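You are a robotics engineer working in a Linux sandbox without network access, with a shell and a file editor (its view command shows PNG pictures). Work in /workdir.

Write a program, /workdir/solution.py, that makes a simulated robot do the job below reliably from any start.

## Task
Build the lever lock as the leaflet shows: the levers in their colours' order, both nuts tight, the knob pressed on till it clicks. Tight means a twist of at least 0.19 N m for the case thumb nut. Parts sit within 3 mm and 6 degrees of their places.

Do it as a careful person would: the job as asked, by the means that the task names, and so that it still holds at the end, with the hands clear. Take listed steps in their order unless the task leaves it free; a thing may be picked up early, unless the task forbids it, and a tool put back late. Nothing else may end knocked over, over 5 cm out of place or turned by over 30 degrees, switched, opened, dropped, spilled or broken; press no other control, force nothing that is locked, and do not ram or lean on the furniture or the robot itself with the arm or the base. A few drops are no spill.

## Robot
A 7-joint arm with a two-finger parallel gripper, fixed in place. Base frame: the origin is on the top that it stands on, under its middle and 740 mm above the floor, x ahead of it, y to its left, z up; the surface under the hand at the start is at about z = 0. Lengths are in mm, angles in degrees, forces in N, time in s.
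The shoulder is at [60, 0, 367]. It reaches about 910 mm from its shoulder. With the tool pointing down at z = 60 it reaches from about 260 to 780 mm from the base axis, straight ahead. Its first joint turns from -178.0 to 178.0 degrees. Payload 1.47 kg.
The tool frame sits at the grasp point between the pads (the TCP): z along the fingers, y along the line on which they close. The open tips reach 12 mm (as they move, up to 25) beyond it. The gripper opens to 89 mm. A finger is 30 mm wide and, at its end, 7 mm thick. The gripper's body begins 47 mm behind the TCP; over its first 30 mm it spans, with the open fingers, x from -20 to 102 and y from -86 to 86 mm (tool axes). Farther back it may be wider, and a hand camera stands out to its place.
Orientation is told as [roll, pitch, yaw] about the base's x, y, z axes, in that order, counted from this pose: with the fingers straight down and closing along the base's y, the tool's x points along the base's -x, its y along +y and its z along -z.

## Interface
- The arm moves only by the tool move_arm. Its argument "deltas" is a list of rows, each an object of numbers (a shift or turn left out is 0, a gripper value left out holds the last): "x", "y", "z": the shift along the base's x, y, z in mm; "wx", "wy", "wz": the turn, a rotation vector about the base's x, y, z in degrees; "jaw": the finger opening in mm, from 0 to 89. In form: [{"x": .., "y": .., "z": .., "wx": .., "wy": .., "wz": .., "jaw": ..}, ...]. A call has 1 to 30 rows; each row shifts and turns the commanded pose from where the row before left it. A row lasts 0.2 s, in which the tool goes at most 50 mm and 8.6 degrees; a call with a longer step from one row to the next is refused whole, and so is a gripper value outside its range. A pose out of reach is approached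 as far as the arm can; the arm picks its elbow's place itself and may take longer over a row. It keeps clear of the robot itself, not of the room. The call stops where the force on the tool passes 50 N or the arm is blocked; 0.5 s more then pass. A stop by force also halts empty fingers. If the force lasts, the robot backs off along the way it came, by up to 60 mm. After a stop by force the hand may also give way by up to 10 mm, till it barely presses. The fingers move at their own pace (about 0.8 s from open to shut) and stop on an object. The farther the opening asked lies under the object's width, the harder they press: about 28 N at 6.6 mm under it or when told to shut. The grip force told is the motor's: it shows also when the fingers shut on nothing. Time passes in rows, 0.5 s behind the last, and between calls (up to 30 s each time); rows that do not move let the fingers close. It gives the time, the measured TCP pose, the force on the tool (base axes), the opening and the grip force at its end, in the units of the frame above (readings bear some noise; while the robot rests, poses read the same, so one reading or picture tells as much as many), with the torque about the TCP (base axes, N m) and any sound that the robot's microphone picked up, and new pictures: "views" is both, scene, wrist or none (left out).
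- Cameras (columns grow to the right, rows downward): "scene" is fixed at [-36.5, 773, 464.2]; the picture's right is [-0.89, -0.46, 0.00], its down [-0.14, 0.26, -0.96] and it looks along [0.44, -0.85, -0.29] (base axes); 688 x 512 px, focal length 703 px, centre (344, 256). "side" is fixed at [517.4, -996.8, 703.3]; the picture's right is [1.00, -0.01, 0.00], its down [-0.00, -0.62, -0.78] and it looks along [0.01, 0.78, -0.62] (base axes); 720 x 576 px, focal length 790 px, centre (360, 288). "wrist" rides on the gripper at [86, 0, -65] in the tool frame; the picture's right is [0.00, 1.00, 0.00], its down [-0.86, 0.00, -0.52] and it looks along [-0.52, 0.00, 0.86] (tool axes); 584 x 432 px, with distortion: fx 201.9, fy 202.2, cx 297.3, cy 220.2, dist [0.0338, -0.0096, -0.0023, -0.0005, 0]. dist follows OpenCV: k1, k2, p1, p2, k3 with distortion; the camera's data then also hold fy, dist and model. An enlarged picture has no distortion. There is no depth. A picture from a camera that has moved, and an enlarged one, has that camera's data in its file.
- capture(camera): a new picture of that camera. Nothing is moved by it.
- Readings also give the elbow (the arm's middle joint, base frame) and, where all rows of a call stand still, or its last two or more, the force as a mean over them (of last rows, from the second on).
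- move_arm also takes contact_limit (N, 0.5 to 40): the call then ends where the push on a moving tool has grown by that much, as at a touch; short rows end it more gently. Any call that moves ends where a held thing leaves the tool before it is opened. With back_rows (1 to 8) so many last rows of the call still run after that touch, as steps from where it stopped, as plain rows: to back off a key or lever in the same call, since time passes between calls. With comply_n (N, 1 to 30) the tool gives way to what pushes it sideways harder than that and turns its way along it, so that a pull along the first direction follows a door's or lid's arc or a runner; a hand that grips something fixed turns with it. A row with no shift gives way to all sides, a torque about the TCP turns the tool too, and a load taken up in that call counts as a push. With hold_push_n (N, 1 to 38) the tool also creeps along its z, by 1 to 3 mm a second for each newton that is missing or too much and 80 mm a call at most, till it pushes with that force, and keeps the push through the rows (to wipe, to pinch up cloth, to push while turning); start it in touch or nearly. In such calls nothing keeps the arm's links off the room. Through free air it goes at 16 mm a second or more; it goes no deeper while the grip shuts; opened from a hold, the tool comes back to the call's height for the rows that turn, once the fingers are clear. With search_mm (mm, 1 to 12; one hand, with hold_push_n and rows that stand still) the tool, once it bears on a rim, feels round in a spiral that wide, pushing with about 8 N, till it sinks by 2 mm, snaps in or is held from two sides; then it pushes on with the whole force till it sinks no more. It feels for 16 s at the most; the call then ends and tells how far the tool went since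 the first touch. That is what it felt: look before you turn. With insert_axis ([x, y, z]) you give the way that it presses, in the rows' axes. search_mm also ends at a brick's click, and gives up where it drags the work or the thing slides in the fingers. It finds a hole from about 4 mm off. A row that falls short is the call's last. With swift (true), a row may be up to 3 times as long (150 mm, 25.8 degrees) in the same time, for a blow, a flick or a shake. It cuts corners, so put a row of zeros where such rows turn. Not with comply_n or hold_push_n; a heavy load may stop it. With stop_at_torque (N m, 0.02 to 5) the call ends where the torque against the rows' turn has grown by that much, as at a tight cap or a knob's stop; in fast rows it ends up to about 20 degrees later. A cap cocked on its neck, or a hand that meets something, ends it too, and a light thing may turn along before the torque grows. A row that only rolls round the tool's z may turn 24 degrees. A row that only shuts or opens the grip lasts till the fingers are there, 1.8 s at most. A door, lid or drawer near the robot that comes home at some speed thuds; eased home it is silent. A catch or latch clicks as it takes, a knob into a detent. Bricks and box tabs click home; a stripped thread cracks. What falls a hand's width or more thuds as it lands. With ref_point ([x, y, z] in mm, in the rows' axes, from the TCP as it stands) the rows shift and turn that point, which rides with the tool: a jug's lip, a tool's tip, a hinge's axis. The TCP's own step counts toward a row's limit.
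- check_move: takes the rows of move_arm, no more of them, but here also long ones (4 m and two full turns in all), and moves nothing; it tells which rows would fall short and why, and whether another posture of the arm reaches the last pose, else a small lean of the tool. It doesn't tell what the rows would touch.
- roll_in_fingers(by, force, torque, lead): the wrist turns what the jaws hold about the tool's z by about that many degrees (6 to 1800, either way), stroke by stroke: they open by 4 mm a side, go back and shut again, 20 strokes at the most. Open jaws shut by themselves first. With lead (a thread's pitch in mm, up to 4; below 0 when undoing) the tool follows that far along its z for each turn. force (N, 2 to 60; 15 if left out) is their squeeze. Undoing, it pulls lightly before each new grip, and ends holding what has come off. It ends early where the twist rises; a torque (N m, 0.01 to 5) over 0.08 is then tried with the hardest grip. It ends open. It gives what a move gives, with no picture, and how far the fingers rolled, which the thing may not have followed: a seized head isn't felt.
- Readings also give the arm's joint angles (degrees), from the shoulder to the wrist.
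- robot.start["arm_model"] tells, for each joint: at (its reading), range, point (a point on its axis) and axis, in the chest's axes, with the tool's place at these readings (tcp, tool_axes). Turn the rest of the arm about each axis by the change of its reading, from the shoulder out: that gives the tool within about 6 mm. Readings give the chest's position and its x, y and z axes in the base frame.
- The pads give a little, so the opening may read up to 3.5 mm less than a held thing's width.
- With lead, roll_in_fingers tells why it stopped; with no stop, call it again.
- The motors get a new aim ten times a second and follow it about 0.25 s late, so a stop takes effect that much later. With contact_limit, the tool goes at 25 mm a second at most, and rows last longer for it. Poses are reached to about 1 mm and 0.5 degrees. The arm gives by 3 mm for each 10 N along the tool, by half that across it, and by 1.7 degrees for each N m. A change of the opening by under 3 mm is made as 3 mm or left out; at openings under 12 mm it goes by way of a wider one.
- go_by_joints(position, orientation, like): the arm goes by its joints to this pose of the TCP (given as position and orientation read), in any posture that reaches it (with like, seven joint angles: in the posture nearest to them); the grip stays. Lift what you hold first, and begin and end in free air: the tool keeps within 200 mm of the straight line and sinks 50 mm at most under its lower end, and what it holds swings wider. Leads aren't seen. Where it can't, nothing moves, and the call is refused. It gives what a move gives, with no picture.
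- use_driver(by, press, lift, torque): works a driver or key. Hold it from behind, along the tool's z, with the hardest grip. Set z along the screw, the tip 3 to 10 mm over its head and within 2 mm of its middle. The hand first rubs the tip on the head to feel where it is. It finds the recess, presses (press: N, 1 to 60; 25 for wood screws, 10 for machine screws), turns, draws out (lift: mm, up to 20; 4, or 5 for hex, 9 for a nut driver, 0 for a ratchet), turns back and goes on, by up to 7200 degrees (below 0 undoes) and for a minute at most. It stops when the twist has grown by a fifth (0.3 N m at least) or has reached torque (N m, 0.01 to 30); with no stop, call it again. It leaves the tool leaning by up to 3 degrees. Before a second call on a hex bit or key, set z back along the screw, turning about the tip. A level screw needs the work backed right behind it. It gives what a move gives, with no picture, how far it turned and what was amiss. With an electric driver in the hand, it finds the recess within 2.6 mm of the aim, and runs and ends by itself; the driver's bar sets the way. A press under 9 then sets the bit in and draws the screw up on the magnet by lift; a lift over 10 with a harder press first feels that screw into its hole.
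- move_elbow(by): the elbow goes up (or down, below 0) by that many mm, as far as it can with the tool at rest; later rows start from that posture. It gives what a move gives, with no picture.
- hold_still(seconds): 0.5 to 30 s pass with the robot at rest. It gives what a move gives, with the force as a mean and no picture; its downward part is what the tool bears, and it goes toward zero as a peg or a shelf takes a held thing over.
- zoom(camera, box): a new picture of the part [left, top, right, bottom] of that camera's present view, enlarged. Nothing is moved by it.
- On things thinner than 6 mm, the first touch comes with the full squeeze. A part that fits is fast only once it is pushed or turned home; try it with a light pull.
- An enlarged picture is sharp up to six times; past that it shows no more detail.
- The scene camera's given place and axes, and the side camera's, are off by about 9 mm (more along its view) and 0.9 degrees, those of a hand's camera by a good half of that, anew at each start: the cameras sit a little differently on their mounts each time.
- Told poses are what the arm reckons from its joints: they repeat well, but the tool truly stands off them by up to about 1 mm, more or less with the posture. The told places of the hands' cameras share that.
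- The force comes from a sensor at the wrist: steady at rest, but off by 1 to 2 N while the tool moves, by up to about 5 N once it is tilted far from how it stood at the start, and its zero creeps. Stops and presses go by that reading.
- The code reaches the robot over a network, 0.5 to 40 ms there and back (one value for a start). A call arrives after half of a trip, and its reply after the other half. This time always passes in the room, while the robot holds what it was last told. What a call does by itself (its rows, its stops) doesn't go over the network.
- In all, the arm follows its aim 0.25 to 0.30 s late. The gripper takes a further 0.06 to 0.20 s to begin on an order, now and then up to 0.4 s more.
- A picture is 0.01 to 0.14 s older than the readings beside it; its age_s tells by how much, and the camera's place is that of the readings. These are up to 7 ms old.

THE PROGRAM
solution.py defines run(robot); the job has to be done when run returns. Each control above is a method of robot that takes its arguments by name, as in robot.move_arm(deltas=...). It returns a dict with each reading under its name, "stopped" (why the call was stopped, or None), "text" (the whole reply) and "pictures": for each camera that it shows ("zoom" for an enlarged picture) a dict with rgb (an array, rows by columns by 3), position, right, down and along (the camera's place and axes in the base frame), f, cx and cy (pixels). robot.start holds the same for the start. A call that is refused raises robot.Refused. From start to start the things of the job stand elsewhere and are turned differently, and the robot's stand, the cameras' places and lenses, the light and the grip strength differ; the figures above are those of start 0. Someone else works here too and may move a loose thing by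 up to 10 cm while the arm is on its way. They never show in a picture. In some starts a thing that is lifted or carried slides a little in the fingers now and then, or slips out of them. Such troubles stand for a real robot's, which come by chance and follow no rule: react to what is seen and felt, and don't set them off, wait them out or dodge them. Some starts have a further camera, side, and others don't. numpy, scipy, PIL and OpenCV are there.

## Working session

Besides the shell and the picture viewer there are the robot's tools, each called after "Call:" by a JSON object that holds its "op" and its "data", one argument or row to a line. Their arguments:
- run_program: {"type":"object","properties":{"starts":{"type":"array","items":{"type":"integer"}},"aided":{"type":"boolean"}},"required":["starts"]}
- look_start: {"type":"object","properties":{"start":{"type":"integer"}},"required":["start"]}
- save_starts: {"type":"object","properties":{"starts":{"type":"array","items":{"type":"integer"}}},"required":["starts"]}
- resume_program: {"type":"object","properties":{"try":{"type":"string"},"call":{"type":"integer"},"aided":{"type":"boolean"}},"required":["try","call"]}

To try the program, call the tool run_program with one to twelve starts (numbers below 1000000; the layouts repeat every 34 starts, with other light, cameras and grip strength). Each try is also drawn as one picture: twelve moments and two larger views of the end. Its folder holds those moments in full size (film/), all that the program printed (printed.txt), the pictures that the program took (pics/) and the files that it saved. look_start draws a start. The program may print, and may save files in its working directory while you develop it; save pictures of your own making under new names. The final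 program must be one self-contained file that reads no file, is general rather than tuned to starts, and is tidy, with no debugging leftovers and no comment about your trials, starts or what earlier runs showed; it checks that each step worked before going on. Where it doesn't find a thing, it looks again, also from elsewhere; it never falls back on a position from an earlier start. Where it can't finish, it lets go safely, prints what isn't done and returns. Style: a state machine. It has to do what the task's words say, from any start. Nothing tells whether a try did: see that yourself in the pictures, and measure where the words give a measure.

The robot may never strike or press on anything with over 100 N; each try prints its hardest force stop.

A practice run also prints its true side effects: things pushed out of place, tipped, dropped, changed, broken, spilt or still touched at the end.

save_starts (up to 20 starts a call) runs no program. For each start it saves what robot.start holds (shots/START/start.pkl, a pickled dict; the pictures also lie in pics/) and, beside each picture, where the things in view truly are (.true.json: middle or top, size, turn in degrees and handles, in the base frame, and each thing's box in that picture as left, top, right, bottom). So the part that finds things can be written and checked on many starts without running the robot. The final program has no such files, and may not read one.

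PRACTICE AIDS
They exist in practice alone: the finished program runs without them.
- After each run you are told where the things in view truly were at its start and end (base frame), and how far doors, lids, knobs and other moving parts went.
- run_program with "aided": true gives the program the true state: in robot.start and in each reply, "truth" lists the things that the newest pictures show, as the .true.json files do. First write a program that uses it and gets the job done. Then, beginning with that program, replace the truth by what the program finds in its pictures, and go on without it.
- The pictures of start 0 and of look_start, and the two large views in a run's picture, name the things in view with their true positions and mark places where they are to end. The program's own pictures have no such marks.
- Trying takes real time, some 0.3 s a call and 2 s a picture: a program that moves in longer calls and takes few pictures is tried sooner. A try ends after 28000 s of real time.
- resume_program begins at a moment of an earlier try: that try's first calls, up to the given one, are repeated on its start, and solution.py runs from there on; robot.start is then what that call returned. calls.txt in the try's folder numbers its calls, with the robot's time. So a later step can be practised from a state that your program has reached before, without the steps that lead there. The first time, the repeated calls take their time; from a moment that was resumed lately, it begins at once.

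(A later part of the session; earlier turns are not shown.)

```bash
cd /workdir && cat src/h_plan.py
```

```text
# ------------------------------------------------------------------------------------------ planning holds

Grips = namedtuple("Grips", "poses costs width give")   # tool poses in a part's frame that share one orientation
Plan = namedtuple("Plan", "cost grip width give opening target seating")    # give: how much narrower it may turn out
PICK_SPARE, RELEASE_SPARE = 5, 2    # the least by which the fingers stand wider than the part
STEEPEST = 68                       # the most that the tool may lean
HANDY = 540                         # the distance from the shoulder at which it can lean every way
REGRIP = 2.5                        # the cost of putting a part down and taking it anew
UPS = np.unique(np.round([(turn(z=a) @ turn(y=b))[:3, 2] for a, b in lattice(span(0, 360, 7.5), span(0, 180, 7.5))], 6),
                axis=0)             # the ways up that are tried for putting a part down


@lru_cache(1)
def grips_of(kind):
    """All the ways to hold a part, each with a cost that grows as the hold gets less sure."""
    families = []
    for handle in kind.handles:
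        face = lattice(span(*handle.across, 1.5), span(*handle.up, 1))
        balance = undo(handle.frames[0], kind.shape.balance)[::2]
        places = lattice(span(handle.across[0] - 12, handle.across[1] + 12, 3),
                         handle.depths or np.arange(handle.up[1] - 2.3, handle.up[0] - 24, -2.0))
        for tilt in range(-180, 180, 10):
            axes = turn(y=-tilt) @ DOWN
            side, along = axes[:3:2, 0], axes[:3:2, 2]
            tips = places + (0, PAD * abs(along[0]))
            deep, off = (tips[:, None] - face) @ along, (face - tips[:, None]) @ side
            patch = (deep > 1.5) & (deep < 28) & (np.abs(off) < PAD - 2.5)
            share = patch / np.maximum(patch.sum(1, keepdims=True), 1)
            middle = share @ face
            spread = np.sum(share * norm(face - middle[:, None]), 1)
            costs = ((2 + kind.mass * norm(middle - balance) / 700) / (spread + 2) + np.abs(np.sum(share * off, 1)) / 25
                     + 4 / np.clip((deep * patch).max(1), 1, 14))
            kept = np.flatnonzero(patch.any(1))
            kept = kept[np.argsort(costs[kept])]
            poses = np.tile(axes, (len(kept), 1, 1))
            poses[:, :3:2, 3] = tips[kept] - along * tip_reach(handle.width)
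            families += [Grips(frame @ poses @ hand, costs[kept], handle.width, 4)
                         for frame in handle.frames for hand in spins(180) if len(kept)]
    return families


def pinch(shape, grip):
    """What the pads meet of a part as they close: the place of its middle, its width and the hold's cost."""
    x, y, z = undo(grip, shape.skin).T
    inside = np.minimum(PAD - np.abs(x), -z)        # how far inside the pads' outline each point lies
    if (inside > 3).sum() < 20:
        return 0.0, 0.0, np.inf
    low, high = y[inside > 0].min(), y[inside > 0].max()
    slant = max(y[inside > 3].min() - low, high - y[inside > 3].max()) / 3
    left, right = (np.c_[x, z][(inside > 0) & (np.abs(y - side) < 0.7)] for side in (low, high))
    skew = KDTree(left).query(right)[0].min() / (high - low + 0.1)
    lever = norm((left.mean(0) + right.mean(0)) / 2 - undo(grip, shape.balance)[::2])
    cost = 1 + 5 * slant + 4 * skew + lever / 12 + 4 / min(inside.max(), 12)
    return (low + high) / 2, high - low, cost if max(slant, skew) < 0.6 and 3 < high - low < 70 else np.inf


def pinches(part, terrain):
    """Ways to take a part as it lies by whatever of it the pads meet; it may turn as they close."""
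    shape, families = part.kind.shape, []
    flattest = min(part.pose[:3, :3].T, key=lambda axis: abs(axis[2]))
    for yaw, tilt, aside in lattice(range(0, 360, 15), range(-45, 46, 15), range(-18, 19, 6)):
        tips = shift(*apply(part.pose, shape.balance)) @ turn(z=heading(flattest) + yaw) @ shift(aside, 0, -10)
        tips = tips @ turn(y=tilt) @ DOWN
        for settled in (False, True):
            middle, width, cost = pinch(shape, inverse(part.pose) @ tips)
            tool = tips @ shift(0, middle, -tip_reach(min(width, 70)))
            if not settled:
                hand = hand_points(round(min(width, 70) + PICK_SPARE))
                tips = shift(z=max(terrain.lifts([tool], hand)[0, 3] + 0.8, 0)) @ tips
        if np.isfinite(cost):
            families.append(Grips((inverse(part.pose) @ tool)[None], np.array([cost]), width, width - 2))
    return families


def fits_between_fingers(shape, grips, width):
    """For each grip, whether nothing of the part but its handle is in the hand's way."""
    skin = shape.skin[::max(1, len(shape.skin) // 900)]
    local = np.abs((skin - grips[:, None, :3, 3]) @ grips[:, :3, :3] + (0, 0, 99))
    x, y, behind = local[..., 0], local[..., 1], tip_reach(width) + 99 - local[..., 2]
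    finger = (x < PAD + 1) & (y > width / 2 + 0.6) & (y < width / 2 + 20) & (behind > -0.5)
    return ~(finger | ((behind > 50) & (x < 60))).any(1)


def sampled(shape, family, count):
    """Some of a family's grips, from the best to the worst."""
    kept = np.arange(0, len(family.poses), max(len(family.poses) // count, 1))
    kept = kept[fits_between_fingers(shape, family.poses[kept], family.width)]
    return family._replace(poses=family.poses[kept], costs=family.costs[kept])


def cheapest(options, count):
    return sorted((option for option in options if option[0] < 99), key=lambda option: option[0])[:count]


def lean_cost(lean):
    return np.where(lean < STEEPEST, lean / 90 + (lean / 50) ** 2, np.inf)


@lru_cache(1)
def falls_of(shape):
    """For each way up in which a part may be let go: its foot's level, the way up it comes to lie in, the risk."""
    feet, apart = (shape.hull @ UPS.T).min(0), np.degrees(np.arccos(np.clip(UPS @ UPS.T, -1, 1)))
    heights = UPS @ shape.balance - feet
    rests = np.where(apart < 11, heights + 0.012 * apart, np.inf).argmin(1)
    for _ in range(6):
        rests = rests[rests]
    margins = np.where(apart[np.ix_(rests, rests)] > 35, apart, 180).min(1)
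    risks = angle_between(UPS, UPS[rests]) / 15 + (heights - heights[rests]) / 6 + (15 / margins) ** 2
    return feet, rests, np.where(margins > 10, risks, np.inf)


def table_costs(shape, family):
    """What it costs to hold a part by each of these grips while it is on the table in each way up."""
    axes = family.poses[0][:3, :3]
    lowest = family.poses[:, :3, 3] @ UPS.T + (hand_hull(round(family.width + 6)) @ axes.T @ UPS.T).min(0)
    costs = lean_cost(angle_between(UPS, -axes[:, 2]) + 3) + 5 * np.abs(UPS @ axes[:, 1])
    return np.where(lowest > falls_of(shape)[0] + 0.4, np.float16(costs), np.inf)


def drop_costs(terrain, tools, opening, drop):
    """What it costs to let go at each tool pose, for want of room or height."""
    lifts = np.maximum(terrain.lifts(tools, hand_points(round(opening))) + 0.4, 0)[:, 1:]
    return np.where(lifts <= drop, 0.5 / ROOMS[2:] + lifts / max(drop, 4), np.inf).min(1)


class Planner:
    """Finds a grip that serves both where a part lies and where it is to go."""

    def __init__(self, chain, kit, others, part):
        self.chain, self.kit, self.others, self.part, self.shape = chain, kit, others, part, part.kind.shape
        self.around, self.at_seat = (Terrain(kit, others, at) for at in (part.body.middle, (kit @ part.seat)[:3, 3]))
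        self.families, self.picks = self.rated(grips_of(part.kind)), {}

    def strain(self, poses):
        """How awkward each tool pose is for the arm; without end where it is out of reach."""
        poses = np.reshape(poses, (-1, 4, 4))
        if not len(poses):
            return np.zeros(0)
        joints, reached = self.chain.solve(poses)
        cost = 0.4 * (joints[:, 6] / 150) ** 4 + np.maximum(15 - joints[:, 5], 0) / 8 + 0.3 * (joints[:, 3] < 42)
        return np.where(reached, cost + lean_cost(angle_between(poses[:, :3, 2], -EZ)), np.inf)

    def rated(self, families):
        """The families of grips that the arm can take where the part lies, each with its strain."""
        fresh = [family for family in families if (self.part.pose @ family.poses[0])[2, 2] < -0.3]
        costs = self.strain([self.part.pose @ family.poses[0] for family in fresh])
        return [(cost, family) for cost, family in zip(costs, fresh) if np.isfinite(cost)]

    def pickable(self, family):
        """The grips of a family for which there is room where the part lies, and the openings for them."""
        if id(family.poses) not in self.picks:
            hand = hand_points(round(family.width + PICK_SPARE))
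            kept = np.flatnonzero(self.around.room(self.part.pose @ family.poses, hand[::9]) >= 0)
            kept = kept[fits_between_fingers(self.shape, family.poses[kept], family.width)]
            kept = np.r_[kept[:110], kept[110::max(len(kept) // 110, 1)]]
            room = self.around.room(self.part.pose @ family.poses[kept], hand)
            kept, room = kept[room >= 0.5], room[room >= 0.5]
            self.picks[id(family.poses)] = (
                family._replace(poses=family.poses[kept], costs=family.costs[kept] + 0.8 / room),
                family.width + PICK_SPARE + np.minimum(room, 6))
        return self.picks[id(family.poses)]

    def choose(self, options, terrain, seating):
        """The best plan among options of (cost so far, family of grips, the part's pose at the end)."""
        best, (spare, drop) = None, (RELEASE_SPARE, self.part.kind.drop) if seating else (6, 1)
        for cost, family, target in sorted(options, key=lambda option: option[0] + option[1].costs[0]):
            if not cost + family.costs[0] < (best.cost - 0.15 if best else 99):
                break
            grips, openings = self.pickable(family)
            totals = cost + grips.costs + drop_costs(terrain, target @ grips.poses, family.width + spare, drop)
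            for index in np.argsort(totals)[:3]:
                ends = np.array([self.part.pose, target]) @ grips.poses[index]
                fresh = not any(np.allclose(ends[0][:3, :3], pose[:3, :3], atol=0.1) for pose in self.part.refused)
                if totals[index] < (best.cost if best else 99) and fresh and np.isfinite(self.strain(ends)).all():
                    best = Plan(totals[index], grips.poses[index], *family[2:], openings[index], target, seating)
        return best

    def seatings(self, families):
        """For each family, the part's poses in its seat to which the arm can bring it, with their costs."""
        kind, seat = self.part.kind, self.kit @ self.part.seat
        options = [(number, 0.3 * (other > 0 and not kind.proud), seat @ twin)
                   for number, family in enumerate(families) for other, twin in enumerate(kind.twins)
                   if (twin @ family.poses[0])[2, 2] < (-0.999 if kind is NUT else -0.37)]
        strains = self.strain([target @ families[number].poses[0] for number, _, target in options])
        found = [[] for _ in families]
        for (number, cost, target), strain in zip(options, strains):
            found[number].append((cost + 1.5 * strain, target))
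        return [cheapest(options, 4) for options in found]

    def to_seat(self):
        seatings = self.seatings([family for _, family in self.families])
        return self.choose([(cost + more, family, target) for (cost, family), options in zip(self.families, seatings)
                            for more, target in options], self.at_seat, True)

    @cached_property
    def falls(self):
        """The ways up that the part comes to lie in, and the costs of letting it go; what was tried costs more."""
        _, rests, risks = falls_of(self.shape)
        return rests, risks + REGRIP + sum(2.0 * (angle_between(UPS, up) < 14) for up in self.part.releases)

    @cached_property
    def prospects(self):
        """A grip of each family, and what it costs all the way to the seat to begin with it from each way up."""
        kind, (rests, risks) = self.part.kind, self.falls
        families = [family for family in (sampled(self.shape, full, 12) for full in grips_of(kind)) if len(family.poses)]
        seated = [np.min([cost + drop_costs(self.at_seat, target @ family.poses, family.width + RELEASE_SPARE, kind.drop)
                          for cost, target in options[:2]] + [np.full(len(family.poses), 40)], 0)
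                  for family, options in zip(families, self.seatings(families))]
        tables, totals = [table_costs(self.shape, family) for family in families], np.full((1, len(UPS)), 40)
        for _ in range(4):
            onward = risks + totals.min(0)[rests]
            totals = np.array([(table.T + family.costs + np.minimum(direct, (table + onward).min(1))).min(1)
                               for family, table, direct in zip(families, tables, seated)])
        return np.array([family.poses[0] for family in families]), np.minimum(totals, 50)

    def outlook(self, targets):
        """What it costs to go on after the part has been let go in each of these poses, all the same way up."""
        grips, totals = self.prospects
        number = (UPS @ targets[0][2, :3]).argmax()
        rest = self.falls[0][number]
        firsts = np.argsort(totals[:, rest])[:20]
        tools = np.array(targets)[:, None] @ aligning(UPS[rest], UPS[number]) @ grips[firsts]
        return (np.minimum(self.strain(tools).reshape(len(targets), -1), 20) + totals[firsts, rest]).min(1)

    def free_spots(self):
        """Places at a handy reach, flat and clear far enough around, and what stands there; the best first."""
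        terrain = Terrain(self.kit, self.others, self.kit[:3, 3], 500, 2.0)
        uneven = cv2.morphologyEx(terrain.heights, cv2.MORPH_GRADIENT, np.ones((3, 3))) > 1
        tall = terrain.heights > MAT_TOP + 2
        spots = apply(self.kit, lattice(span(-280, 300, 10), span(-280, 110, 10), (0,)))
        flat, clear = (2 * cv2.distanceTransform(np.uint8(~mask), cv2.DIST_L2, 3)[terrain.cells(spots)]
                       for mask in (uneven, tall))
        spots[:, 2] = terrain.heights[terrain.cells(spots)]
        off = np.abs(norm((spots - SHOULDER)[:, :2]) - HANDY)
        costs = (off / 60 + (off / 150) ** 4 + norm(spots - self.part.body.middle) / 300 + (spots[:, 2] < 5) * 0.5
                 + np.maximum(self.shape.radius + 60 - clear, 0) / 15 + 99 * (spots[:, 2] > MAT_TOP + 2)
                 + 12 * np.maximum(1 - flat / (self.shape.radius + 14), 0))
        for _ in range(3):
            spot = spots[costs.argmin()]
            costs[norm(spots - spot) < 60] = np.inf
            yield spot, Terrain(self.kit, self.others, spot)

    def placings(self, up, spot, terrain):
        """The poses on a spot, with one way up, in which the part has room, and what it costs to go on from them."""
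        pose = aligning(up + 1e-6 * EY, EZ) @ shift(*-self.shape.middle)
        pose = shift(z=-apply(pose, self.shape.hull)[:, 2].min()) @ pose
        targets = np.array([shift(*spot) @ spin @ pose for spin in spins(30)])
        costs = self.outlook(targets)
        return [(cost, target) for cost, target, room in zip(costs, targets, terrain.room(targets, self.shape.skin, -1))
                if room > 5]

    def parkings(self, pose, grip):
        """The poses in which the part may be put down as it hangs in the fingers; the best first."""
        for spot, terrain in self.free_spots():
            options = [(cost + self.strain(target @ grip)[0], target)
                       for cost, target in self.placings(pose[2, :3], spot, terrain)
                       if terrain.room([target @ grip], hand_points(WIDE_OPEN // 2), -3)[0] >= 0]
            yield from (target for _, target in cheapest(options, 4))

    def to_table(self, families, most_turn):
        """A plan that puts the part down on a free spot, so that the rest of its way gets easier."""
        (rests, risks), options = self.falls, []
        onward = np.where(angle_between(UPS, self.part.pose[2, :3]) <= most_turn, self.prospects[1].min(0)[rests], 99)
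        for cost, family in families:
            grips = self.pickable(family)[0]
            if len(grips.poses):
                costs = cost + risks + (table_costs(self.shape, grips).T + grips.costs).min(1)
                options += [(costs[up] + onward[up], costs[up] - grips.costs.min(), family, up)
                            for up in np.argsort(costs + onward)[:4]]
        options = cheapest(options, 120)
        for spot, terrain in self.free_spots() if options else ():
            placings = {up: self.placings(UPS[up], spot, terrain) for up in {option[3] for option in options}}
            placed = [(cost + more, family, target) for _, cost, family, up in options for more, target in placings[up]]
            strains = self.strain([target @ family.poses[0] for _, family, target in placed])
            plan = self.choose([(cost + 0.5 * strain, *rest) for (cost, *rest), strain in zip(placed, strains)],
                               terrain, False)
            if plan:
                return plan
        return None

    def plan(self):
        """Straight to the seat if a good grip does for that; else by way of the table, if that is surer."""
        plans = [self.to_seat()]
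        if not any(plan and plan.cost < 5.5 for plan in plans):
            plans.append(self.to_table(self.families, 180))
        if not any(plan and plan.cost < 14 for plan in plans):
            plans.append(self.to_table(self.rated(pinches(self.part, self.around)), 20))
        return min(filter(None, plans), key=lambda plan: plan.cost, default=None)
```

```bash
cd /workdir && cat src/a_head.py src/e_arm.py src/f_world.py
```

```text
"""Builds the lever lock.

The cameras are calibrated on the lock case, the parts are found by fitting solid models to the edges in
the pictures, and a state machine carries each part to its seat: look, plan, pick, check the hold, insert,
check the seat. Lengths are in mm, angles in degrees, poses are 4 x 4 matrices in the base frame.
"""
from collections import Counter, namedtuple
from dataclasses import dataclass
from functools import cached_property, lru_cache
from itertools import islice

import cv2
import numpy as np
from scipy.ndimage import maximum_filter1d
from scipy.optimize import least_squares, linear_sum_assignment
from scipy.spatial import ConvexHull, KDTree
from scipy.spatial.transform import Rotation

# ---------------------------------------------------------------------------------------------- geometry

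EX, EY, EZ = np.eye(3)


def norm(v):
    return np.linalg.norm(v, axis=-1)


def unit(v):
    v = np.asarray(v, float)
    return v / np.maximum(norm(v), 1e-9)[..., None]


def rigid(rotation=np.eye(3), place=(0, 0, 0)):
    pose = np.eye(4)
    pose[:3, :3], pose[:3, 3] = rotation, place
    return pose


def shift(x=0.0, y=0.0, z=0.0):
    return rigid(place=(x, y, z))


def turn(x=0.0, y=0.0, z=0.0):
    """The turn by a rotation vector."""
    return rigid(cv2.Rodrigues(np.radians([x, y, z]))[0])


def rotation_vector(pose):
    return np.degrees(Rotation.from_matrix(pose[:3, :3]).as_rotvec())


def inverse(pose):
    return rigid(pose[:3, :3].T, -pose[:3, :3].T @ pose[:3, 3])


def apply(pose, points):
    return np.asarray(points, float) @ pose[:3, :3].T + pose[:3, 3]


def undo(pose, points):
    return (np.asarray(points, float) - pose[:3, 3]) @ pose[:3, :3]


def nudged(pose, step, pivot=None):
    """The pose after a step (shift, rotation vector) about a pivot, by default its own origin."""
    pivot = pose[:3, 3] if pivot is None else pivot
    return shift(*(pivot + step[:3])) @ turn(*step[3:]) @ shift(*-pivot) @ pose


def step_between(a, b, point=(0, 0, 0)):
    """The shift of a body's point and the rotation vector that lead from pose a to pose b."""
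    return np.r_[apply(b, point) - apply(a, point), rotation_vector(b @ inverse(a))]


def angle_between(a, b):
    return np.degrees(np.arccos(np.clip(np.sum(unit(a) * unit(b), axis=-1), -1, 1)))


def aligning(a, b):
    """The least turn that takes direction a to direction b."""
    return turn(*unit(np.cross(a, b)) * angle_between(a, b))


def heading(v):
    return np.degrees(np.arctan2(v[1], v[0]))


def wrapped(angle):
    return (angle + 180) % 360 - 180


def lattice(*axes):
    return np.stack(np.meshgrid(*axes, indexing="ij"), -1).reshape(-1, len(axes))


def span(low, high, step):
    return np.linspace(low, high, int(np.ceil((high - low) / step - 1e-6)) + 1)


def arc(x, y, radius, start=0, end=360):
    angles = np.radians(span(start, end, 10 if end > start else -10))[:36]
    return list(zip(x + radius * np.cos(angles), y + radius * np.sin(angles)))


def rectangle(x0, x1, y0, y1, radius=0):
    if not radius:
        return [(x0, y0), (x1, y0), (x1, y1), (x0, y1)]
    corners = rectangle(x0 + radius, x1 - radius, y0 + radius, y1 - radius)
    return [p for (x, y), a in zip(corners, (180, 270, 0, 90)) for p in arc(x, y, radius, a, a + 90)]


class Boxes:
    """A set of oriented boxes, each given by a pose and its limits (x0, x1, y0, y1, z0, z1)."""

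    def __init__(self, items):
        self.items = list(items)
        limits = np.array([lim for _, lim in self.items], float).reshape(-1, 3, 2)
        self.half = np.abs(limits[..., 1] - limits[..., 0]) / 2
        self.poses = np.array([pose @ shift(*mid) for (pose, _), mid in zip(self.items, limits.mean(2))])

    def __add__(self, other):
        return Boxes(self.items + other.items)

    def moved(self, by):
        return Boxes((by @ pose, limits) for pose, limits in self.items)

    def local(self, points):
        return (points[None] - self.poses[:, None, :3, 3]) @ self.poses[:, :3, :3]

    def gaps(self, points):
        """Each box's distance from the nearest of the points; below zero where one lies inside."""
        if not len(points):
            return np.full(len(self.half), 99.0)
        out = np.abs(self.local(points)) - self.half[:, None]
        return (norm(np.maximum(out, 0)) + np.minimum(out.max(2), 0)).min(1)

    def hide(self, points, eye):
        near, far = slab(self.local(points), self.local(eye[None]), self.half[:, None])
        return (far > near).any(0)

    def corners(self):
        return [apply(pose, lattice(*((-h, h) for h in half))) for pose, half in zip(self.poses, self.half)]


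def slab(start, end, half):
    """The share of the way from start to end at which it enters and leaves a box around the origin."""
    way = end - start
    way = np.where(np.abs(way) < 1e-9, 1e-9, way)
    a, b = (-half - start) / way, (half - start) / way
    return np.maximum(np.minimum(a, b).max(-1), 0), np.minimum(np.maximum(a, b).min(-1), 1)


# ----------------------------------------------------------------------------------------------- the arm

SHOULDER = np.array([60.0, 0.0, 367.0])
DOWN = turn(y=180)
CAMERA = rigid(np.array([[0, 1, 0], [-0.8562, 0, -0.5167], [-0.5167, 0, 0.8562]]).T, (86, 0, -65))
WIDE_OPEN = 89
PAD = 15.5          # half the width of a finger's pad
ROW_KEYS = ("x", "y", "z", "wx", "wy", "wz")


def tip_reach(opening):
    """How far the finger tips stand beyond the TCP."""
    return np.sqrt(55 ** 2 - (opening / 2 - 9) ** 2) - 29.7


def finger_boxes(opening):
    tip, gap = tip_reach(opening), opening / 2
    links = ((PAD, 7, 0, 41), (8, 13.5, 8, 41), (14, 16, 38, 55), (6, min(45, 86 - gap), 55, 100))
    return [(-x, x, side * gap, side * (gap + y), tip - low, tip - high)
            for x, y, low, high in links for side in (1, -1)]


def hand_boxes(opening):
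    body = [(-37, 37, -52, 52, -150, -45), (72, 106, -13, 13, -92, -55), (35, 90, -10, 10, -130, -80),
            (-55, -33, -25, 25, -118, -82), (-45, 45, -45, 45, -330, -150)]
    return Boxes((np.eye(4), limits) for limits in finger_boxes(opening) + body)


@lru_cache(None)
def hand_points(opening):
    """Points on the hand, dense at the finger ends; the rest is taken a little larger than it is."""
    boxes = hand_boxes(opening)
    points = []
    for number, (pose, half) in enumerate(zip(boxes.poses, boxes.half)):
        step, spare = (2.0, 0) if number < 4 else (7, 1) if number < 8 else (16, 5)
        grid = lattice(*(span(-h, h, step) for h in half + spare))
        points.append(apply(pose, grid[(np.abs(grid) > half + spare - 1e-6).any(1)]))
    points = np.vstack(points)
    sparse = (points[:, 2] > tip_reach(opening) - 12) | (np.arange(len(points)) % 3 == 0) | (points[:, 2] < -20)
    return np.float32(points[sparse])


@lru_cache(None)
def hand_hull(opening):
    return hand_points(opening)[ConvexHull(hand_points(opening)).vertices]


def polar(pose):
    """A tool pose as the arm sees it: azimuth, radius, height, roll of the last joint, and lean."""
    azimuth = heading(pose[:3, 3] - SHOULDER)
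    seen = turn(z=-azimuth) @ pose
    lean = aligning(-EZ, seen[:3, 2])
    roll = -heading((inverse(lean) @ seen)[:3, 0])
    return np.r_[azimuth, norm((pose[:3, 3] - SHOULDER)[:2]), pose[2, 3], roll, rotation_vector(lean)[:2]]


def from_polar(azimuth, radius, height, roll, lean_x=0.0, lean_y=0.0):
    return (shift(SHOULDER[0]) @ turn(z=azimuth) @ shift(radius, 0, height) @ turn(lean_x, lean_y)
            @ turn(z=180 - roll) @ DOWN)


class Chain:
    """The arm's joints, solved for many tool poses at once with the elbow up."""

    def __init__(self, start):
        model, chest = start["arm_model"], np.array(start["chest position"])
        self.at, self.points, self.axes = np.array(model["at"]), model["point"] + chest, unit(model["axis"])
        self.low, self.high = np.transpose(model["range"]) + [[4, 4, 4, 39, 65, 55, 20], [-4, -4, -4, -3, -65, -6, -20]]
        self.tool = rigid(Rotation.from_matrix(np.transpose(model["tool_axes"])).as_matrix(), model["tcp"] + chest)
        self.kit = None

    def forward(self, joints):
        """The tool's poses, how they change with each joint, and where the joints are."""
        pose, points, axes = np.tile(np.eye(4), (len(joints), 1, 1)), [], []
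        for angle, point, axis in zip(np.radians(joints - self.at).T, self.points, self.axes):
            points.append(pose[:, :3, :3] @ point + pose[:, :3, 3])
            axes.append(pose[:, :3, :3] @ axis)
            link = np.tile(np.eye(4), (len(joints), 1, 1))
            link[:, :3, :3] = Rotation.from_rotvec(angle[:, None] * axis).as_matrix()
            link[:, :3, 3] = point - link[:, :3, :3] @ point
            pose = pose @ link
        pose, points, axes = pose @ self.tool, np.stack(points, 1), np.stack(axes, 1)
        return pose, np.concatenate([np.cross(axes, pose[:, None, :3, 3] - points), 200 * axes], 2), points

    def solve(self, poses):
        """Joint angles for each pose, and whether they reach it."""
        poses = np.asarray(poses)
        azimuth = heading((poses[:, :3, 3] - SHOULDER).T)
        joints = np.tile([0.0, 15, 0, 80, 0, 65, 0], (len(poses), 1))
        joints[:, 0], joints[:, 6] = azimuth, wrapped(azimuth - heading((poses[:, :3, 0] - poses[:, :3, 2] * (
            poses[:, 2:3, 0] / np.minimum(poses[:, 2:3, 2] - 1, -0.1))).T))
        for _ in range(24):
            now, slopes, places = self.forward(joints)
            twist = Rotation.from_matrix(poses[:, :3, :3] @ now[:, :3, :3].transpose(0, 2, 1)).as_rotvec()
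            error = np.c_[poses[:, :3, 3] - now[:, :3, 3], 200 * twist]
            slopes[:, 2] = 0
            step = np.linalg.solve(slopes @ slopes.transpose(0, 2, 1) + 150 * np.eye(7), slopes @ error[..., None])
            step = np.degrees(step[..., 0])
            joints = np.clip(joints + step * 25 / np.maximum(np.abs(step).max(1, keepdims=True), 25),
                             self.low, self.high)
        return joints, (norm(error) < 1.5) & self.under_shelf(places)

    def under_shelf(self, places):
        """Whether the forearm and the wrist keep off the shelf."""
        if self.kit is None:
            return True
        limb = undo(self.kit, np.vstack([np.linspace(places[:, 3], places[:, 5], 8), places[None, :, 6]]))
        return (norm(np.maximum((SHELF_FRONT, SHELF_BOTTOM) - limb[..., 1:], 0)) > 85).all(0)


class Arm:
    """Moves the tool, works the fingers and takes pictures with the hand's camera."""

    def __init__(self, robot):
        self.robot, self.reading, self.chain = robot, robot.start, Chain(robot.start)
        self.lens = robot.start["pictures"]["wrist"]
        self.mount = np.eye(4)      # how far the camera truly sits off its told place
        self.aim = self.tool        # the commanded pose, from which the rows count
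        self.clicked = False        # whether a click has been heard

    @property
    def tool(self):
        lean = Rotation.from_euler("xyz", self.reading["orientation"], degrees=True).as_matrix()
        return rigid(lean, self.reading["position"]) @ DOWN

    @property
    def opening(self):
        return self.reading["width"]

    @property
    def force(self):
        return np.array(self.reading["ft_force"])

    @property
    def twist(self):
        """The torque against a turn to the right, as seen from above."""
        return self.reading["wrist_torque"][2]

    def order(self, rows, **options):
        self.reading = self.robot.move_arm(deltas=rows, **options)
        self.clicked |= any(sound in str(self.reading.get("heard")) for sound in ("snap", "click"))

    def rows(self, poses, stride, swing=8.0):
        rows, last = [], self.aim
        for pose in poses:
            step = step_between(last, pose)
            count = max(1, int(np.ceil(max(norm(step[:3]) / stride, norm(step[3:]) / swing))))
            rows += [step / count] * count
            last = pose
        return rows

    def can_follow(self, poses):
        """Asks the robot whether it could lead the tool through these poses from its present posture."""
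        rows = [dict(zip(ROW_KEYS, map(float, row))) for row in self.rows(poses, 999, 999)]
        return "every row is in reach" in self.robot.check_move(deltas=rows)["text"]

    def move(self, *poses, stride=48.0, swing=8.0, jaw=None, rest=1, **options):
        """Leads the tool through the poses; tells whether it got there without a stop."""
        rows = self.rows(poses, stride, swing) + [np.zeros(6)] * rest
        for first in range(0, len(rows), 30):
            deltas = [dict(zip(ROW_KEYS, map(float, row))) for row in rows[first:first + 30]]
            if jaw is not None:
                deltas[0]["jaw"] = float(np.clip(jaw, 0, WIDE_OPEN))
            self.order(deltas, **options)
            for row in rows[first:first + 30]:
                self.aim = nudged(self.aim, row)
            if self.reading["stopped"] or norm(step_between(self.aim, self.tool)) > 5:
                self.aim = self.tool
                return False
        miss = step_between(self.aim, self.tool)
        if rest and "hold_push_n" not in options:
            self.aim = nudged(self.aim, miss * np.clip(norm(miss[:3]) - 0.3, 0.15, 0.7))
        return True

    def roll(self, angle, swing=23.0, **options):
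        """Turns the tool to the right about its own axis."""
        legs = np.linspace(0, angle, 2 + int(abs(angle) / 100))[1:]
        return self.move(*(self.aim @ turn(z=leg) for leg in legs), swing=swing, **options)

    def settle(self, pose):
        """Goes to a pose nearby, as exactly as the motors' steps allow."""
        for _ in range(3):
            self.move(pose, stride=3, swing=2)
            if norm((pose - self.tool)[:2, 3]) < 0.35:
                return

    def grip(self, opening):
        self.order([{"jaw": float(np.clip(opening, 0, WIDE_OPEN))}])

    def raise_elbow(self, slack=0.1):
        """Brings the arm into the posture that the plans assume, with the tool at rest."""
        if abs(np.sin(np.radians(self.reading["joint angles"][1:3])).prod()) > slack:
            self.reading = self.robot.move_elbow(by=250)

    @property
    def flipped(self):
        """Whether the shoulder or the wrist has turned over, which costs the arm much of its reach."""
        _, shoulder, upper_arm, _, forearm, wrist, _ = self.reading["joint angles"]
        return (abs(upper_arm) > 100 and shoulder < 0) or (abs(forearm) > 100 and wrist < 0)

    def go_by_joints(self, pose):
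        """Goes to a pose in the posture that the plans assume."""
        angles = Rotation.from_matrix((pose @ DOWN)[:3, :3]).as_euler("xyz", degrees=True)
        self.reading = self.robot.go_by_joints(position=pose[:3, 3].tolist(), orientation=angles.tolist(),
                                               like=self.chain.solve([pose])[0][0].tolist())
        self.aim = self.tool

    def zoom(self, points, margin=8.0):
        """An enlarged view of these points, with a margin in mm around them."""
        seen = undo(self.tool @ CAMERA @ self.mount, np.atleast_2d(points))
        depth = np.maximum(seen[:, 2:], 20)
        flat = np.vstack([(seen[:, :2] + side) / depth for side in (-margin, margin)])
        square = np.minimum(np.square(norm(flat)), 2.5)[:, None]
        bend = 1 + self.lens["dist"][0] * square + self.lens["dist"][1] * square ** 2
        size = np.array(self.lens["rgb"].shape[1::-1])
        pixels = np.clip(flat * bend * self.lens["f"] + (self.lens["cx"], self.lens["cy"]), 0, size)
        half = size * max((np.ptp(pixels, axis=0) / size).max(), 1 / 6) / 2
        middle = np.clip((pixels.min(0) + pixels.max(0)) / 2, half, size - half)
        box = [int(round(v)) for v in np.r_[middle - half, middle + half]]
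        picture = self.robot.zoom(camera="wrist", box=box)["pictures"]["zoom"]
        told = camera_pose(picture)
        told[:3, 3] = (told[:3, 3] + apply(self.tool, CAMERA[:3, 3])) / 2
        return View(picture, told @ self.mount, Boxes((self.tool, box) for box in finger_boxes(self.opening)))


# --------------------------------------------------------------------------------------------- obstacles

ROOMS = np.array([-1, 0, 0.5, 1, 2, 3.5, 6, 10])     # the steps in which room to the side is told


def ground(kit, x, y, inset=0):
    """The height of the table, the mat or the leaflet at these places."""
    u, v = (row[0] * x + row[1] * y + row[3] for row in np.float32(inverse(kit)[:2]))
    mat = (u > MAT[0] + inset) & (u < MAT[1] - inset) & (v > MAT[2] + inset) & (v < MAT[3] - inset)
    leaflet = (v - LEAFLET_FOOT - 3 * inset) / np.float32(np.tan(np.radians(LEAFLET_LEAN)))
    return np.maximum(leaflet, np.float32(kit[2, 3]) + mat * np.float32(MAT_TOP))


class Terrain:
    """A height map of all that stands around a place."""

    def __init__(self, kit, bodies, centre, reach=250, cell=0.5):
        self.low, self.cell, self.size = np.float32(centre[:2]) - reach, cell, int(2 * reach / cell)
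        x, y = np.ix_(*(low + (np.arange(self.size, dtype=np.float32) + 0.5) * cell for low in self.low))
        heights = np.zeros((self.size, self.size), np.float32)
        for body in bodies:
            if norm(body.middle[:2] - centre[:2]) < 1.5 * reach + body.shape.radius:
                points = apply(body.pose, body.shape.fine_skin if cell < 1.5 else body.shape.skin)
                np.maximum.at(heights, self.cells(points), np.float32(points[:, 2]))
        heights = cv2.morphologyEx(heights, cv2.MORPH_CLOSE, np.ones((3, 3)))
        heights[(x < 136) & (y > -132) & (y < 235)] = 103
        heights[np.hypot(x - SHOULDER[0], y) < 72] = 600
        if kit is not None:
            heights = np.maximum(heights, ground(kit, x, y))
        heights[[0, -1]] = heights[:, [0, -1]] = 0
        self.heights = heights

    @cached_property
    def widened(self):
        heights = np.int16(np.minimum(self.heights, 3000) * 10)
        discs = (cv2.getStructuringElement(cv2.MORPH_ELLIPSE, (2 * round(room / self.cell) + 1,) * 2)
                 for room in ROOMS[1:])
        maps = np.stack([cv2.dilate(heights, disc) for disc in discs], -1)
        maps[[0, -1]] = maps[:, [0, -1]] = 0
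        return maps

    def cells(self, points):
        cells = np.clip(((points[..., :2] - self.low) / self.cell).astype(np.int32), 0, self.size - 1)
        return cells[..., 0], cells[..., 1]

    def lifts(self, poses, points):
        """How far the points must rise at each pose to be clear, for each step of room to the side."""
        poses = np.float32(poses)
        placed = np.float32(points) @ poses[:, :3, :3].transpose(0, 2, 1) + poses[:, None, :3, 3]
        return (self.widened[self.cells(placed)] - np.int16(placed[..., 2:] * 10)).max(1) / 10

    def room(self, poses, points, above=0.3):
        """How much room to the side the points have at each pose; below zero where they would touch."""
        return ROOMS[(self.lifts(poses, points) <= -above).sum(1)]
```

```bash
cd /workdir && cat src/i_work.py
```

```text
# ---------------------------------------------------------------------------------- moving and looking about

HEADROOM = 58       # nothing that may have been moved unseen stands higher than this


class Failure(Exception):
    """A step did not work."""


def raised(pose, height):
    return shift(z=height) @ pose


def withdrawn(tool, distance):
    """A tool pose drawn back the steepest way that keeps the pads in their planes."""
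    return shift(*distance * unit(EZ - tool[2, 1] * tool[:3, 1])) @ tool


def over(pose, terrain, points):
    """A pose raised till the points are well clear of all that is below."""
    return raised(pose, max(terrain.lifts([pose], points)[0, -1] + 10, 0))


def route(start, goal, terrain, points):
    """Poses that lead up from start, round the shoulder at a safe height, and down to the goal."""
    a, b = polar(start), polar(goal)
    length = max(norm(goal[:3, 3] - start[:3, 3]), 2.4 * norm((b - a)[3:]))
    legs = int(np.clip(length / 70, 1, 8))
    steps = 1 + int(length / 12 / legs)
    way = np.linspace(a, b, legs * steps + 1)
    rise = terrain.lifts([from_polar(*at) for at in way], points)[:, -1] + 10
    safe = maximum_filter1d(np.where(rise > 0, way[:, 2] + rise, 0), 2 * steps + 1)[::steps]
    way = way[::steps]
    way[:, 2] = np.maximum(way[:, 2], np.minimum(np.maximum.accumulate(safe), np.maximum.accumulate(safe[::-1])[::-1]))
    return [from_polar(*at) for at in way] + [goal]


class Worker:
    """Travels and looks, clear of everything that is known to stand around."""

    def __init__(self, robot):
        self.arm = Arm(robot)
        self.kit = None
        self.parts = parts_list()
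        self.part = None            # the part in work
        self.held = None            # its pose in the tool's frame while the fingers hold it
        self.held_width = 0.0

    def bodies(self, without=None):
        fixed = [] if self.kit is None else [Body(CASE, self.kit), Body(HOLDERS, self.kit)]
        return fixed + [part.body for part in self.parts if part is not without and part.pose is not None]

    def overall(self, without=None):
        terrain = Terrain(self.kit, self.bodies(without if self.held is None else self.part), 400 * EX, 900, 2.0)
        terrain.heights[1:-1, 1:-1] = np.maximum(terrain.heights[1:-1, 1:-1], HEADROOM - 10)
        return terrain

    def outline(self, opening=0, held=None):
        """Points on the hand and on what it holds, in the tool's frame."""
        points, held = hand_points(round(opening or self.arm.opening)), self.held if held is None else held
        return points if held is None else np.vstack([points, apply(held, self.part.kind.shape.skin)])

    def travel(self, goal, then=(), jaw=None):
        """Goes to a pose in free air if the arm can, and can then go on through further poses."""
        arm, terrain, points = self.arm, self.overall(), self.outline(max(self.arm.opening, jaw or 0))
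        if arm.flipped and self.held is None:
            spot = from_polar(heading(apply(self.kit, (-60, -200, 0)) - SHOULDER), 430, 240, 0)
            arm.move(*route(raised(arm.aim, max(240 - arm.aim[2, 3], 0)), spot, terrain, points))
            arm.go_by_joints(spot)
        path = route(arm.aim, goal, terrain, points)
        if self.held is None and not arm.chain.solve(path[1:] + list(then))[1].all():
            return False
        arm.raise_elbow(0.5)
        if not arm.can_follow(path + list(then)):
            arm.raise_elbow(0.03)
            if not arm.can_follow(path + list(then)):
                return False
        if not arm.move(*path, jaw=jaw, rest=2, stride=48 if self.held is None else 30):
            self.check_grip()
            raise Failure("the arm was stopped on its way")
        return True

    def rise(self):
        """Goes straight up till the hand is clear of everything."""
        self.grope(over(self.arm.aim, self.overall(), self.outline(WIDE_OPEN)), 25, 5)

    def viewpoints(self, point, distance):
        """Tool poses that the arm can take to look at a point, and their lines of sight."""
        poses, sights = [], []
        for roll, lean, slant in lattice(range(-135, 136, 45), (-16, 0, 18, 36), np.radians((10, 26))):
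            axes = from_polar(heading(point - SHOULDER), 0, 0, roll, 0, -lean)[:3, :3]
            sights.append(axes @ (-np.sin(slant), 0, np.cos(slant)))
            poses.append(rigid(axes, point - distance * sights[-1] - axes @ CAMERA[:3, 3]))
        poses, sights = np.array(poses), np.array(sights)
        joints, good = self.arm.chain.solve(poses)
        good &= (joints[:, 5] > 12) & (self.overall().room(poses, hand_points(WIDE_OPEN), 10) >= 10)
        return poses[good], sights[good]

    def face(self, point, distances, preference):
        """Goes to the viewpoint that the preference, a cost of its polar pose and line of sight, likes best."""
        options, roll = [], polar(self.arm.aim)[3]
        for distance in distances:
            options += [(preference(polar(pose), sight) + abs(polar(pose)[3] - roll) / 20 + distance / 4, pose, sight)
                        for pose, sight in zip(*self.viewpoints(point, distance))]
        for _, pose, sight in sorted(options, key=lambda option: option[0])[:6]:
            if self.travel(pose, jaw=WIDE_OPEN):
                return sight
        return None

    def overview(self, point, tile, aside=0):
        """Four views that together show the table around a point, from above it or a little aside."""
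        def preference(at, sight):
            return angle_between(sight, -EZ) + (380 - at[2]) / 3

        if self.face(point + aside, (230 + tile, 190 + tile), preference) is None:
            return []
        across, along = unit(self.arm.tool[:3, 1] * (1, 1, 0)), unit(np.cross(self.arm.tool[:3, 1], EZ))
        return [self.arm.zoom(point + 1.35 * tile * a * across + tile * b * along, 1.1 * tile)
                for a, b in lattice((-1, 1), (-1, 1))]

    def close_ups(self, body, count, margin):
        """Close views of a body from several sides."""
        views, sights = [], []

        def preference(at, sight):
            apart = min([angle_between(sight, other) for other in sights] + [45])
            return max(angle_between(sight, -EZ), 25) - 2 * apart

        for _ in range(count):
            sight = self.face(body.middle, (165, 200, 250), preference)
            if sight is not None:
                sights.append(sight)
                views.append(self.arm.zoom(body.hull, margin))
        return views

    def examine(self, kind, pose, others, trusting=False):
        """Looks closely at the place where a part is thought to be; tells its best fit there and the views."""
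        body = Body(kind.shape, pose)
        views = self.close_ups(body, 2, 16)
        if not views:
            return Fit(pose, 0.0, 0.0), views
        for view in () if trusting else views:
            view.claim([Body(BARE_MAT, self.kit), *others])
        place = undo(self.kit, body.middle)
        relief = Relief([[view] for view in views], place[:2] - 22, place[:2] + 22, self.kit)
        level = max(body.hull[:, 2].min() - self.kit[2, 3], 0)
        guesses = next(relief.search(kind.shape, kind.rests, (level,), 1, len(kind.rests)))
        fit = best_fit(kind, [pose] + guesses, views, others, self.kit, 0.2)
        return fit._replace(pose=kind.nearest(fit.pose, pose)), views

    def grope(self, goal, limit=3.0, stride=1.5):
        """A slow move that ends at a touch; tells whether it got to the goal."""
        arrived = self.arm.move(goal, stride=stride, swing=2, contact_limit=limit)
        self.check_grip()
        return arrived

    def check_grip(self):
        if self.held is not None and (abs(self.arm.opening - self.held_width) > 4 or not self.holding()):
            self.held_width = self.arm.opening
            raise Failure(f"the {self.part.name} slipped")

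    def holding(self):
        return self.held is not None and self.arm.opening > 1.5

    def check_hold(self):
        """Finds how the part sits in the fingers by now; tells whether that could be seen."""
        guess = Body(self.part.kind.shape, self.arm.tool @ self.held)
        fit = fit_in_hand(guess, self.arm.zoom(guess.hull, 8), self.bodies(self.part), self.arm.tool)
        if fit.score > FAINT:
            self.held = inverse(self.arm.tool) @ fit.pose
        return fit.score > FAINT

    def check_kit(self, point):
        """The kit's pose as it shows from where the hand is now. If it has been pushed, what is built goes along."""
        view, case = self.arm.zoom(point, 50), Body(CASE, self.kit)
        others = self.bodies(self.part)[2:]
        others.append(self.part.body if self.held is None else Body(self.part.kind.shape, self.arm.tool @ self.held))
        fit = refine(case, [view], others, (0.5, 0.5, 0.25, 0.03, 0.03, 0.08), reach=1.4, most=4000)
        pushed = refine(case, [view], others, (4, 4, 0.25, 0.03, 0.03, 1.5), reach=6, most=4000)
        if pushed.score > max(fit.score + 0.08, 0.3):
            for part in self.parts:
                if part.done:
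                    part.pose = pushed.pose @ inverse(self.kit) @ part.pose
            self.kit = pushed.pose
            return self.kit
        return fit.pose if fit.score > FAINT else self.kit
```

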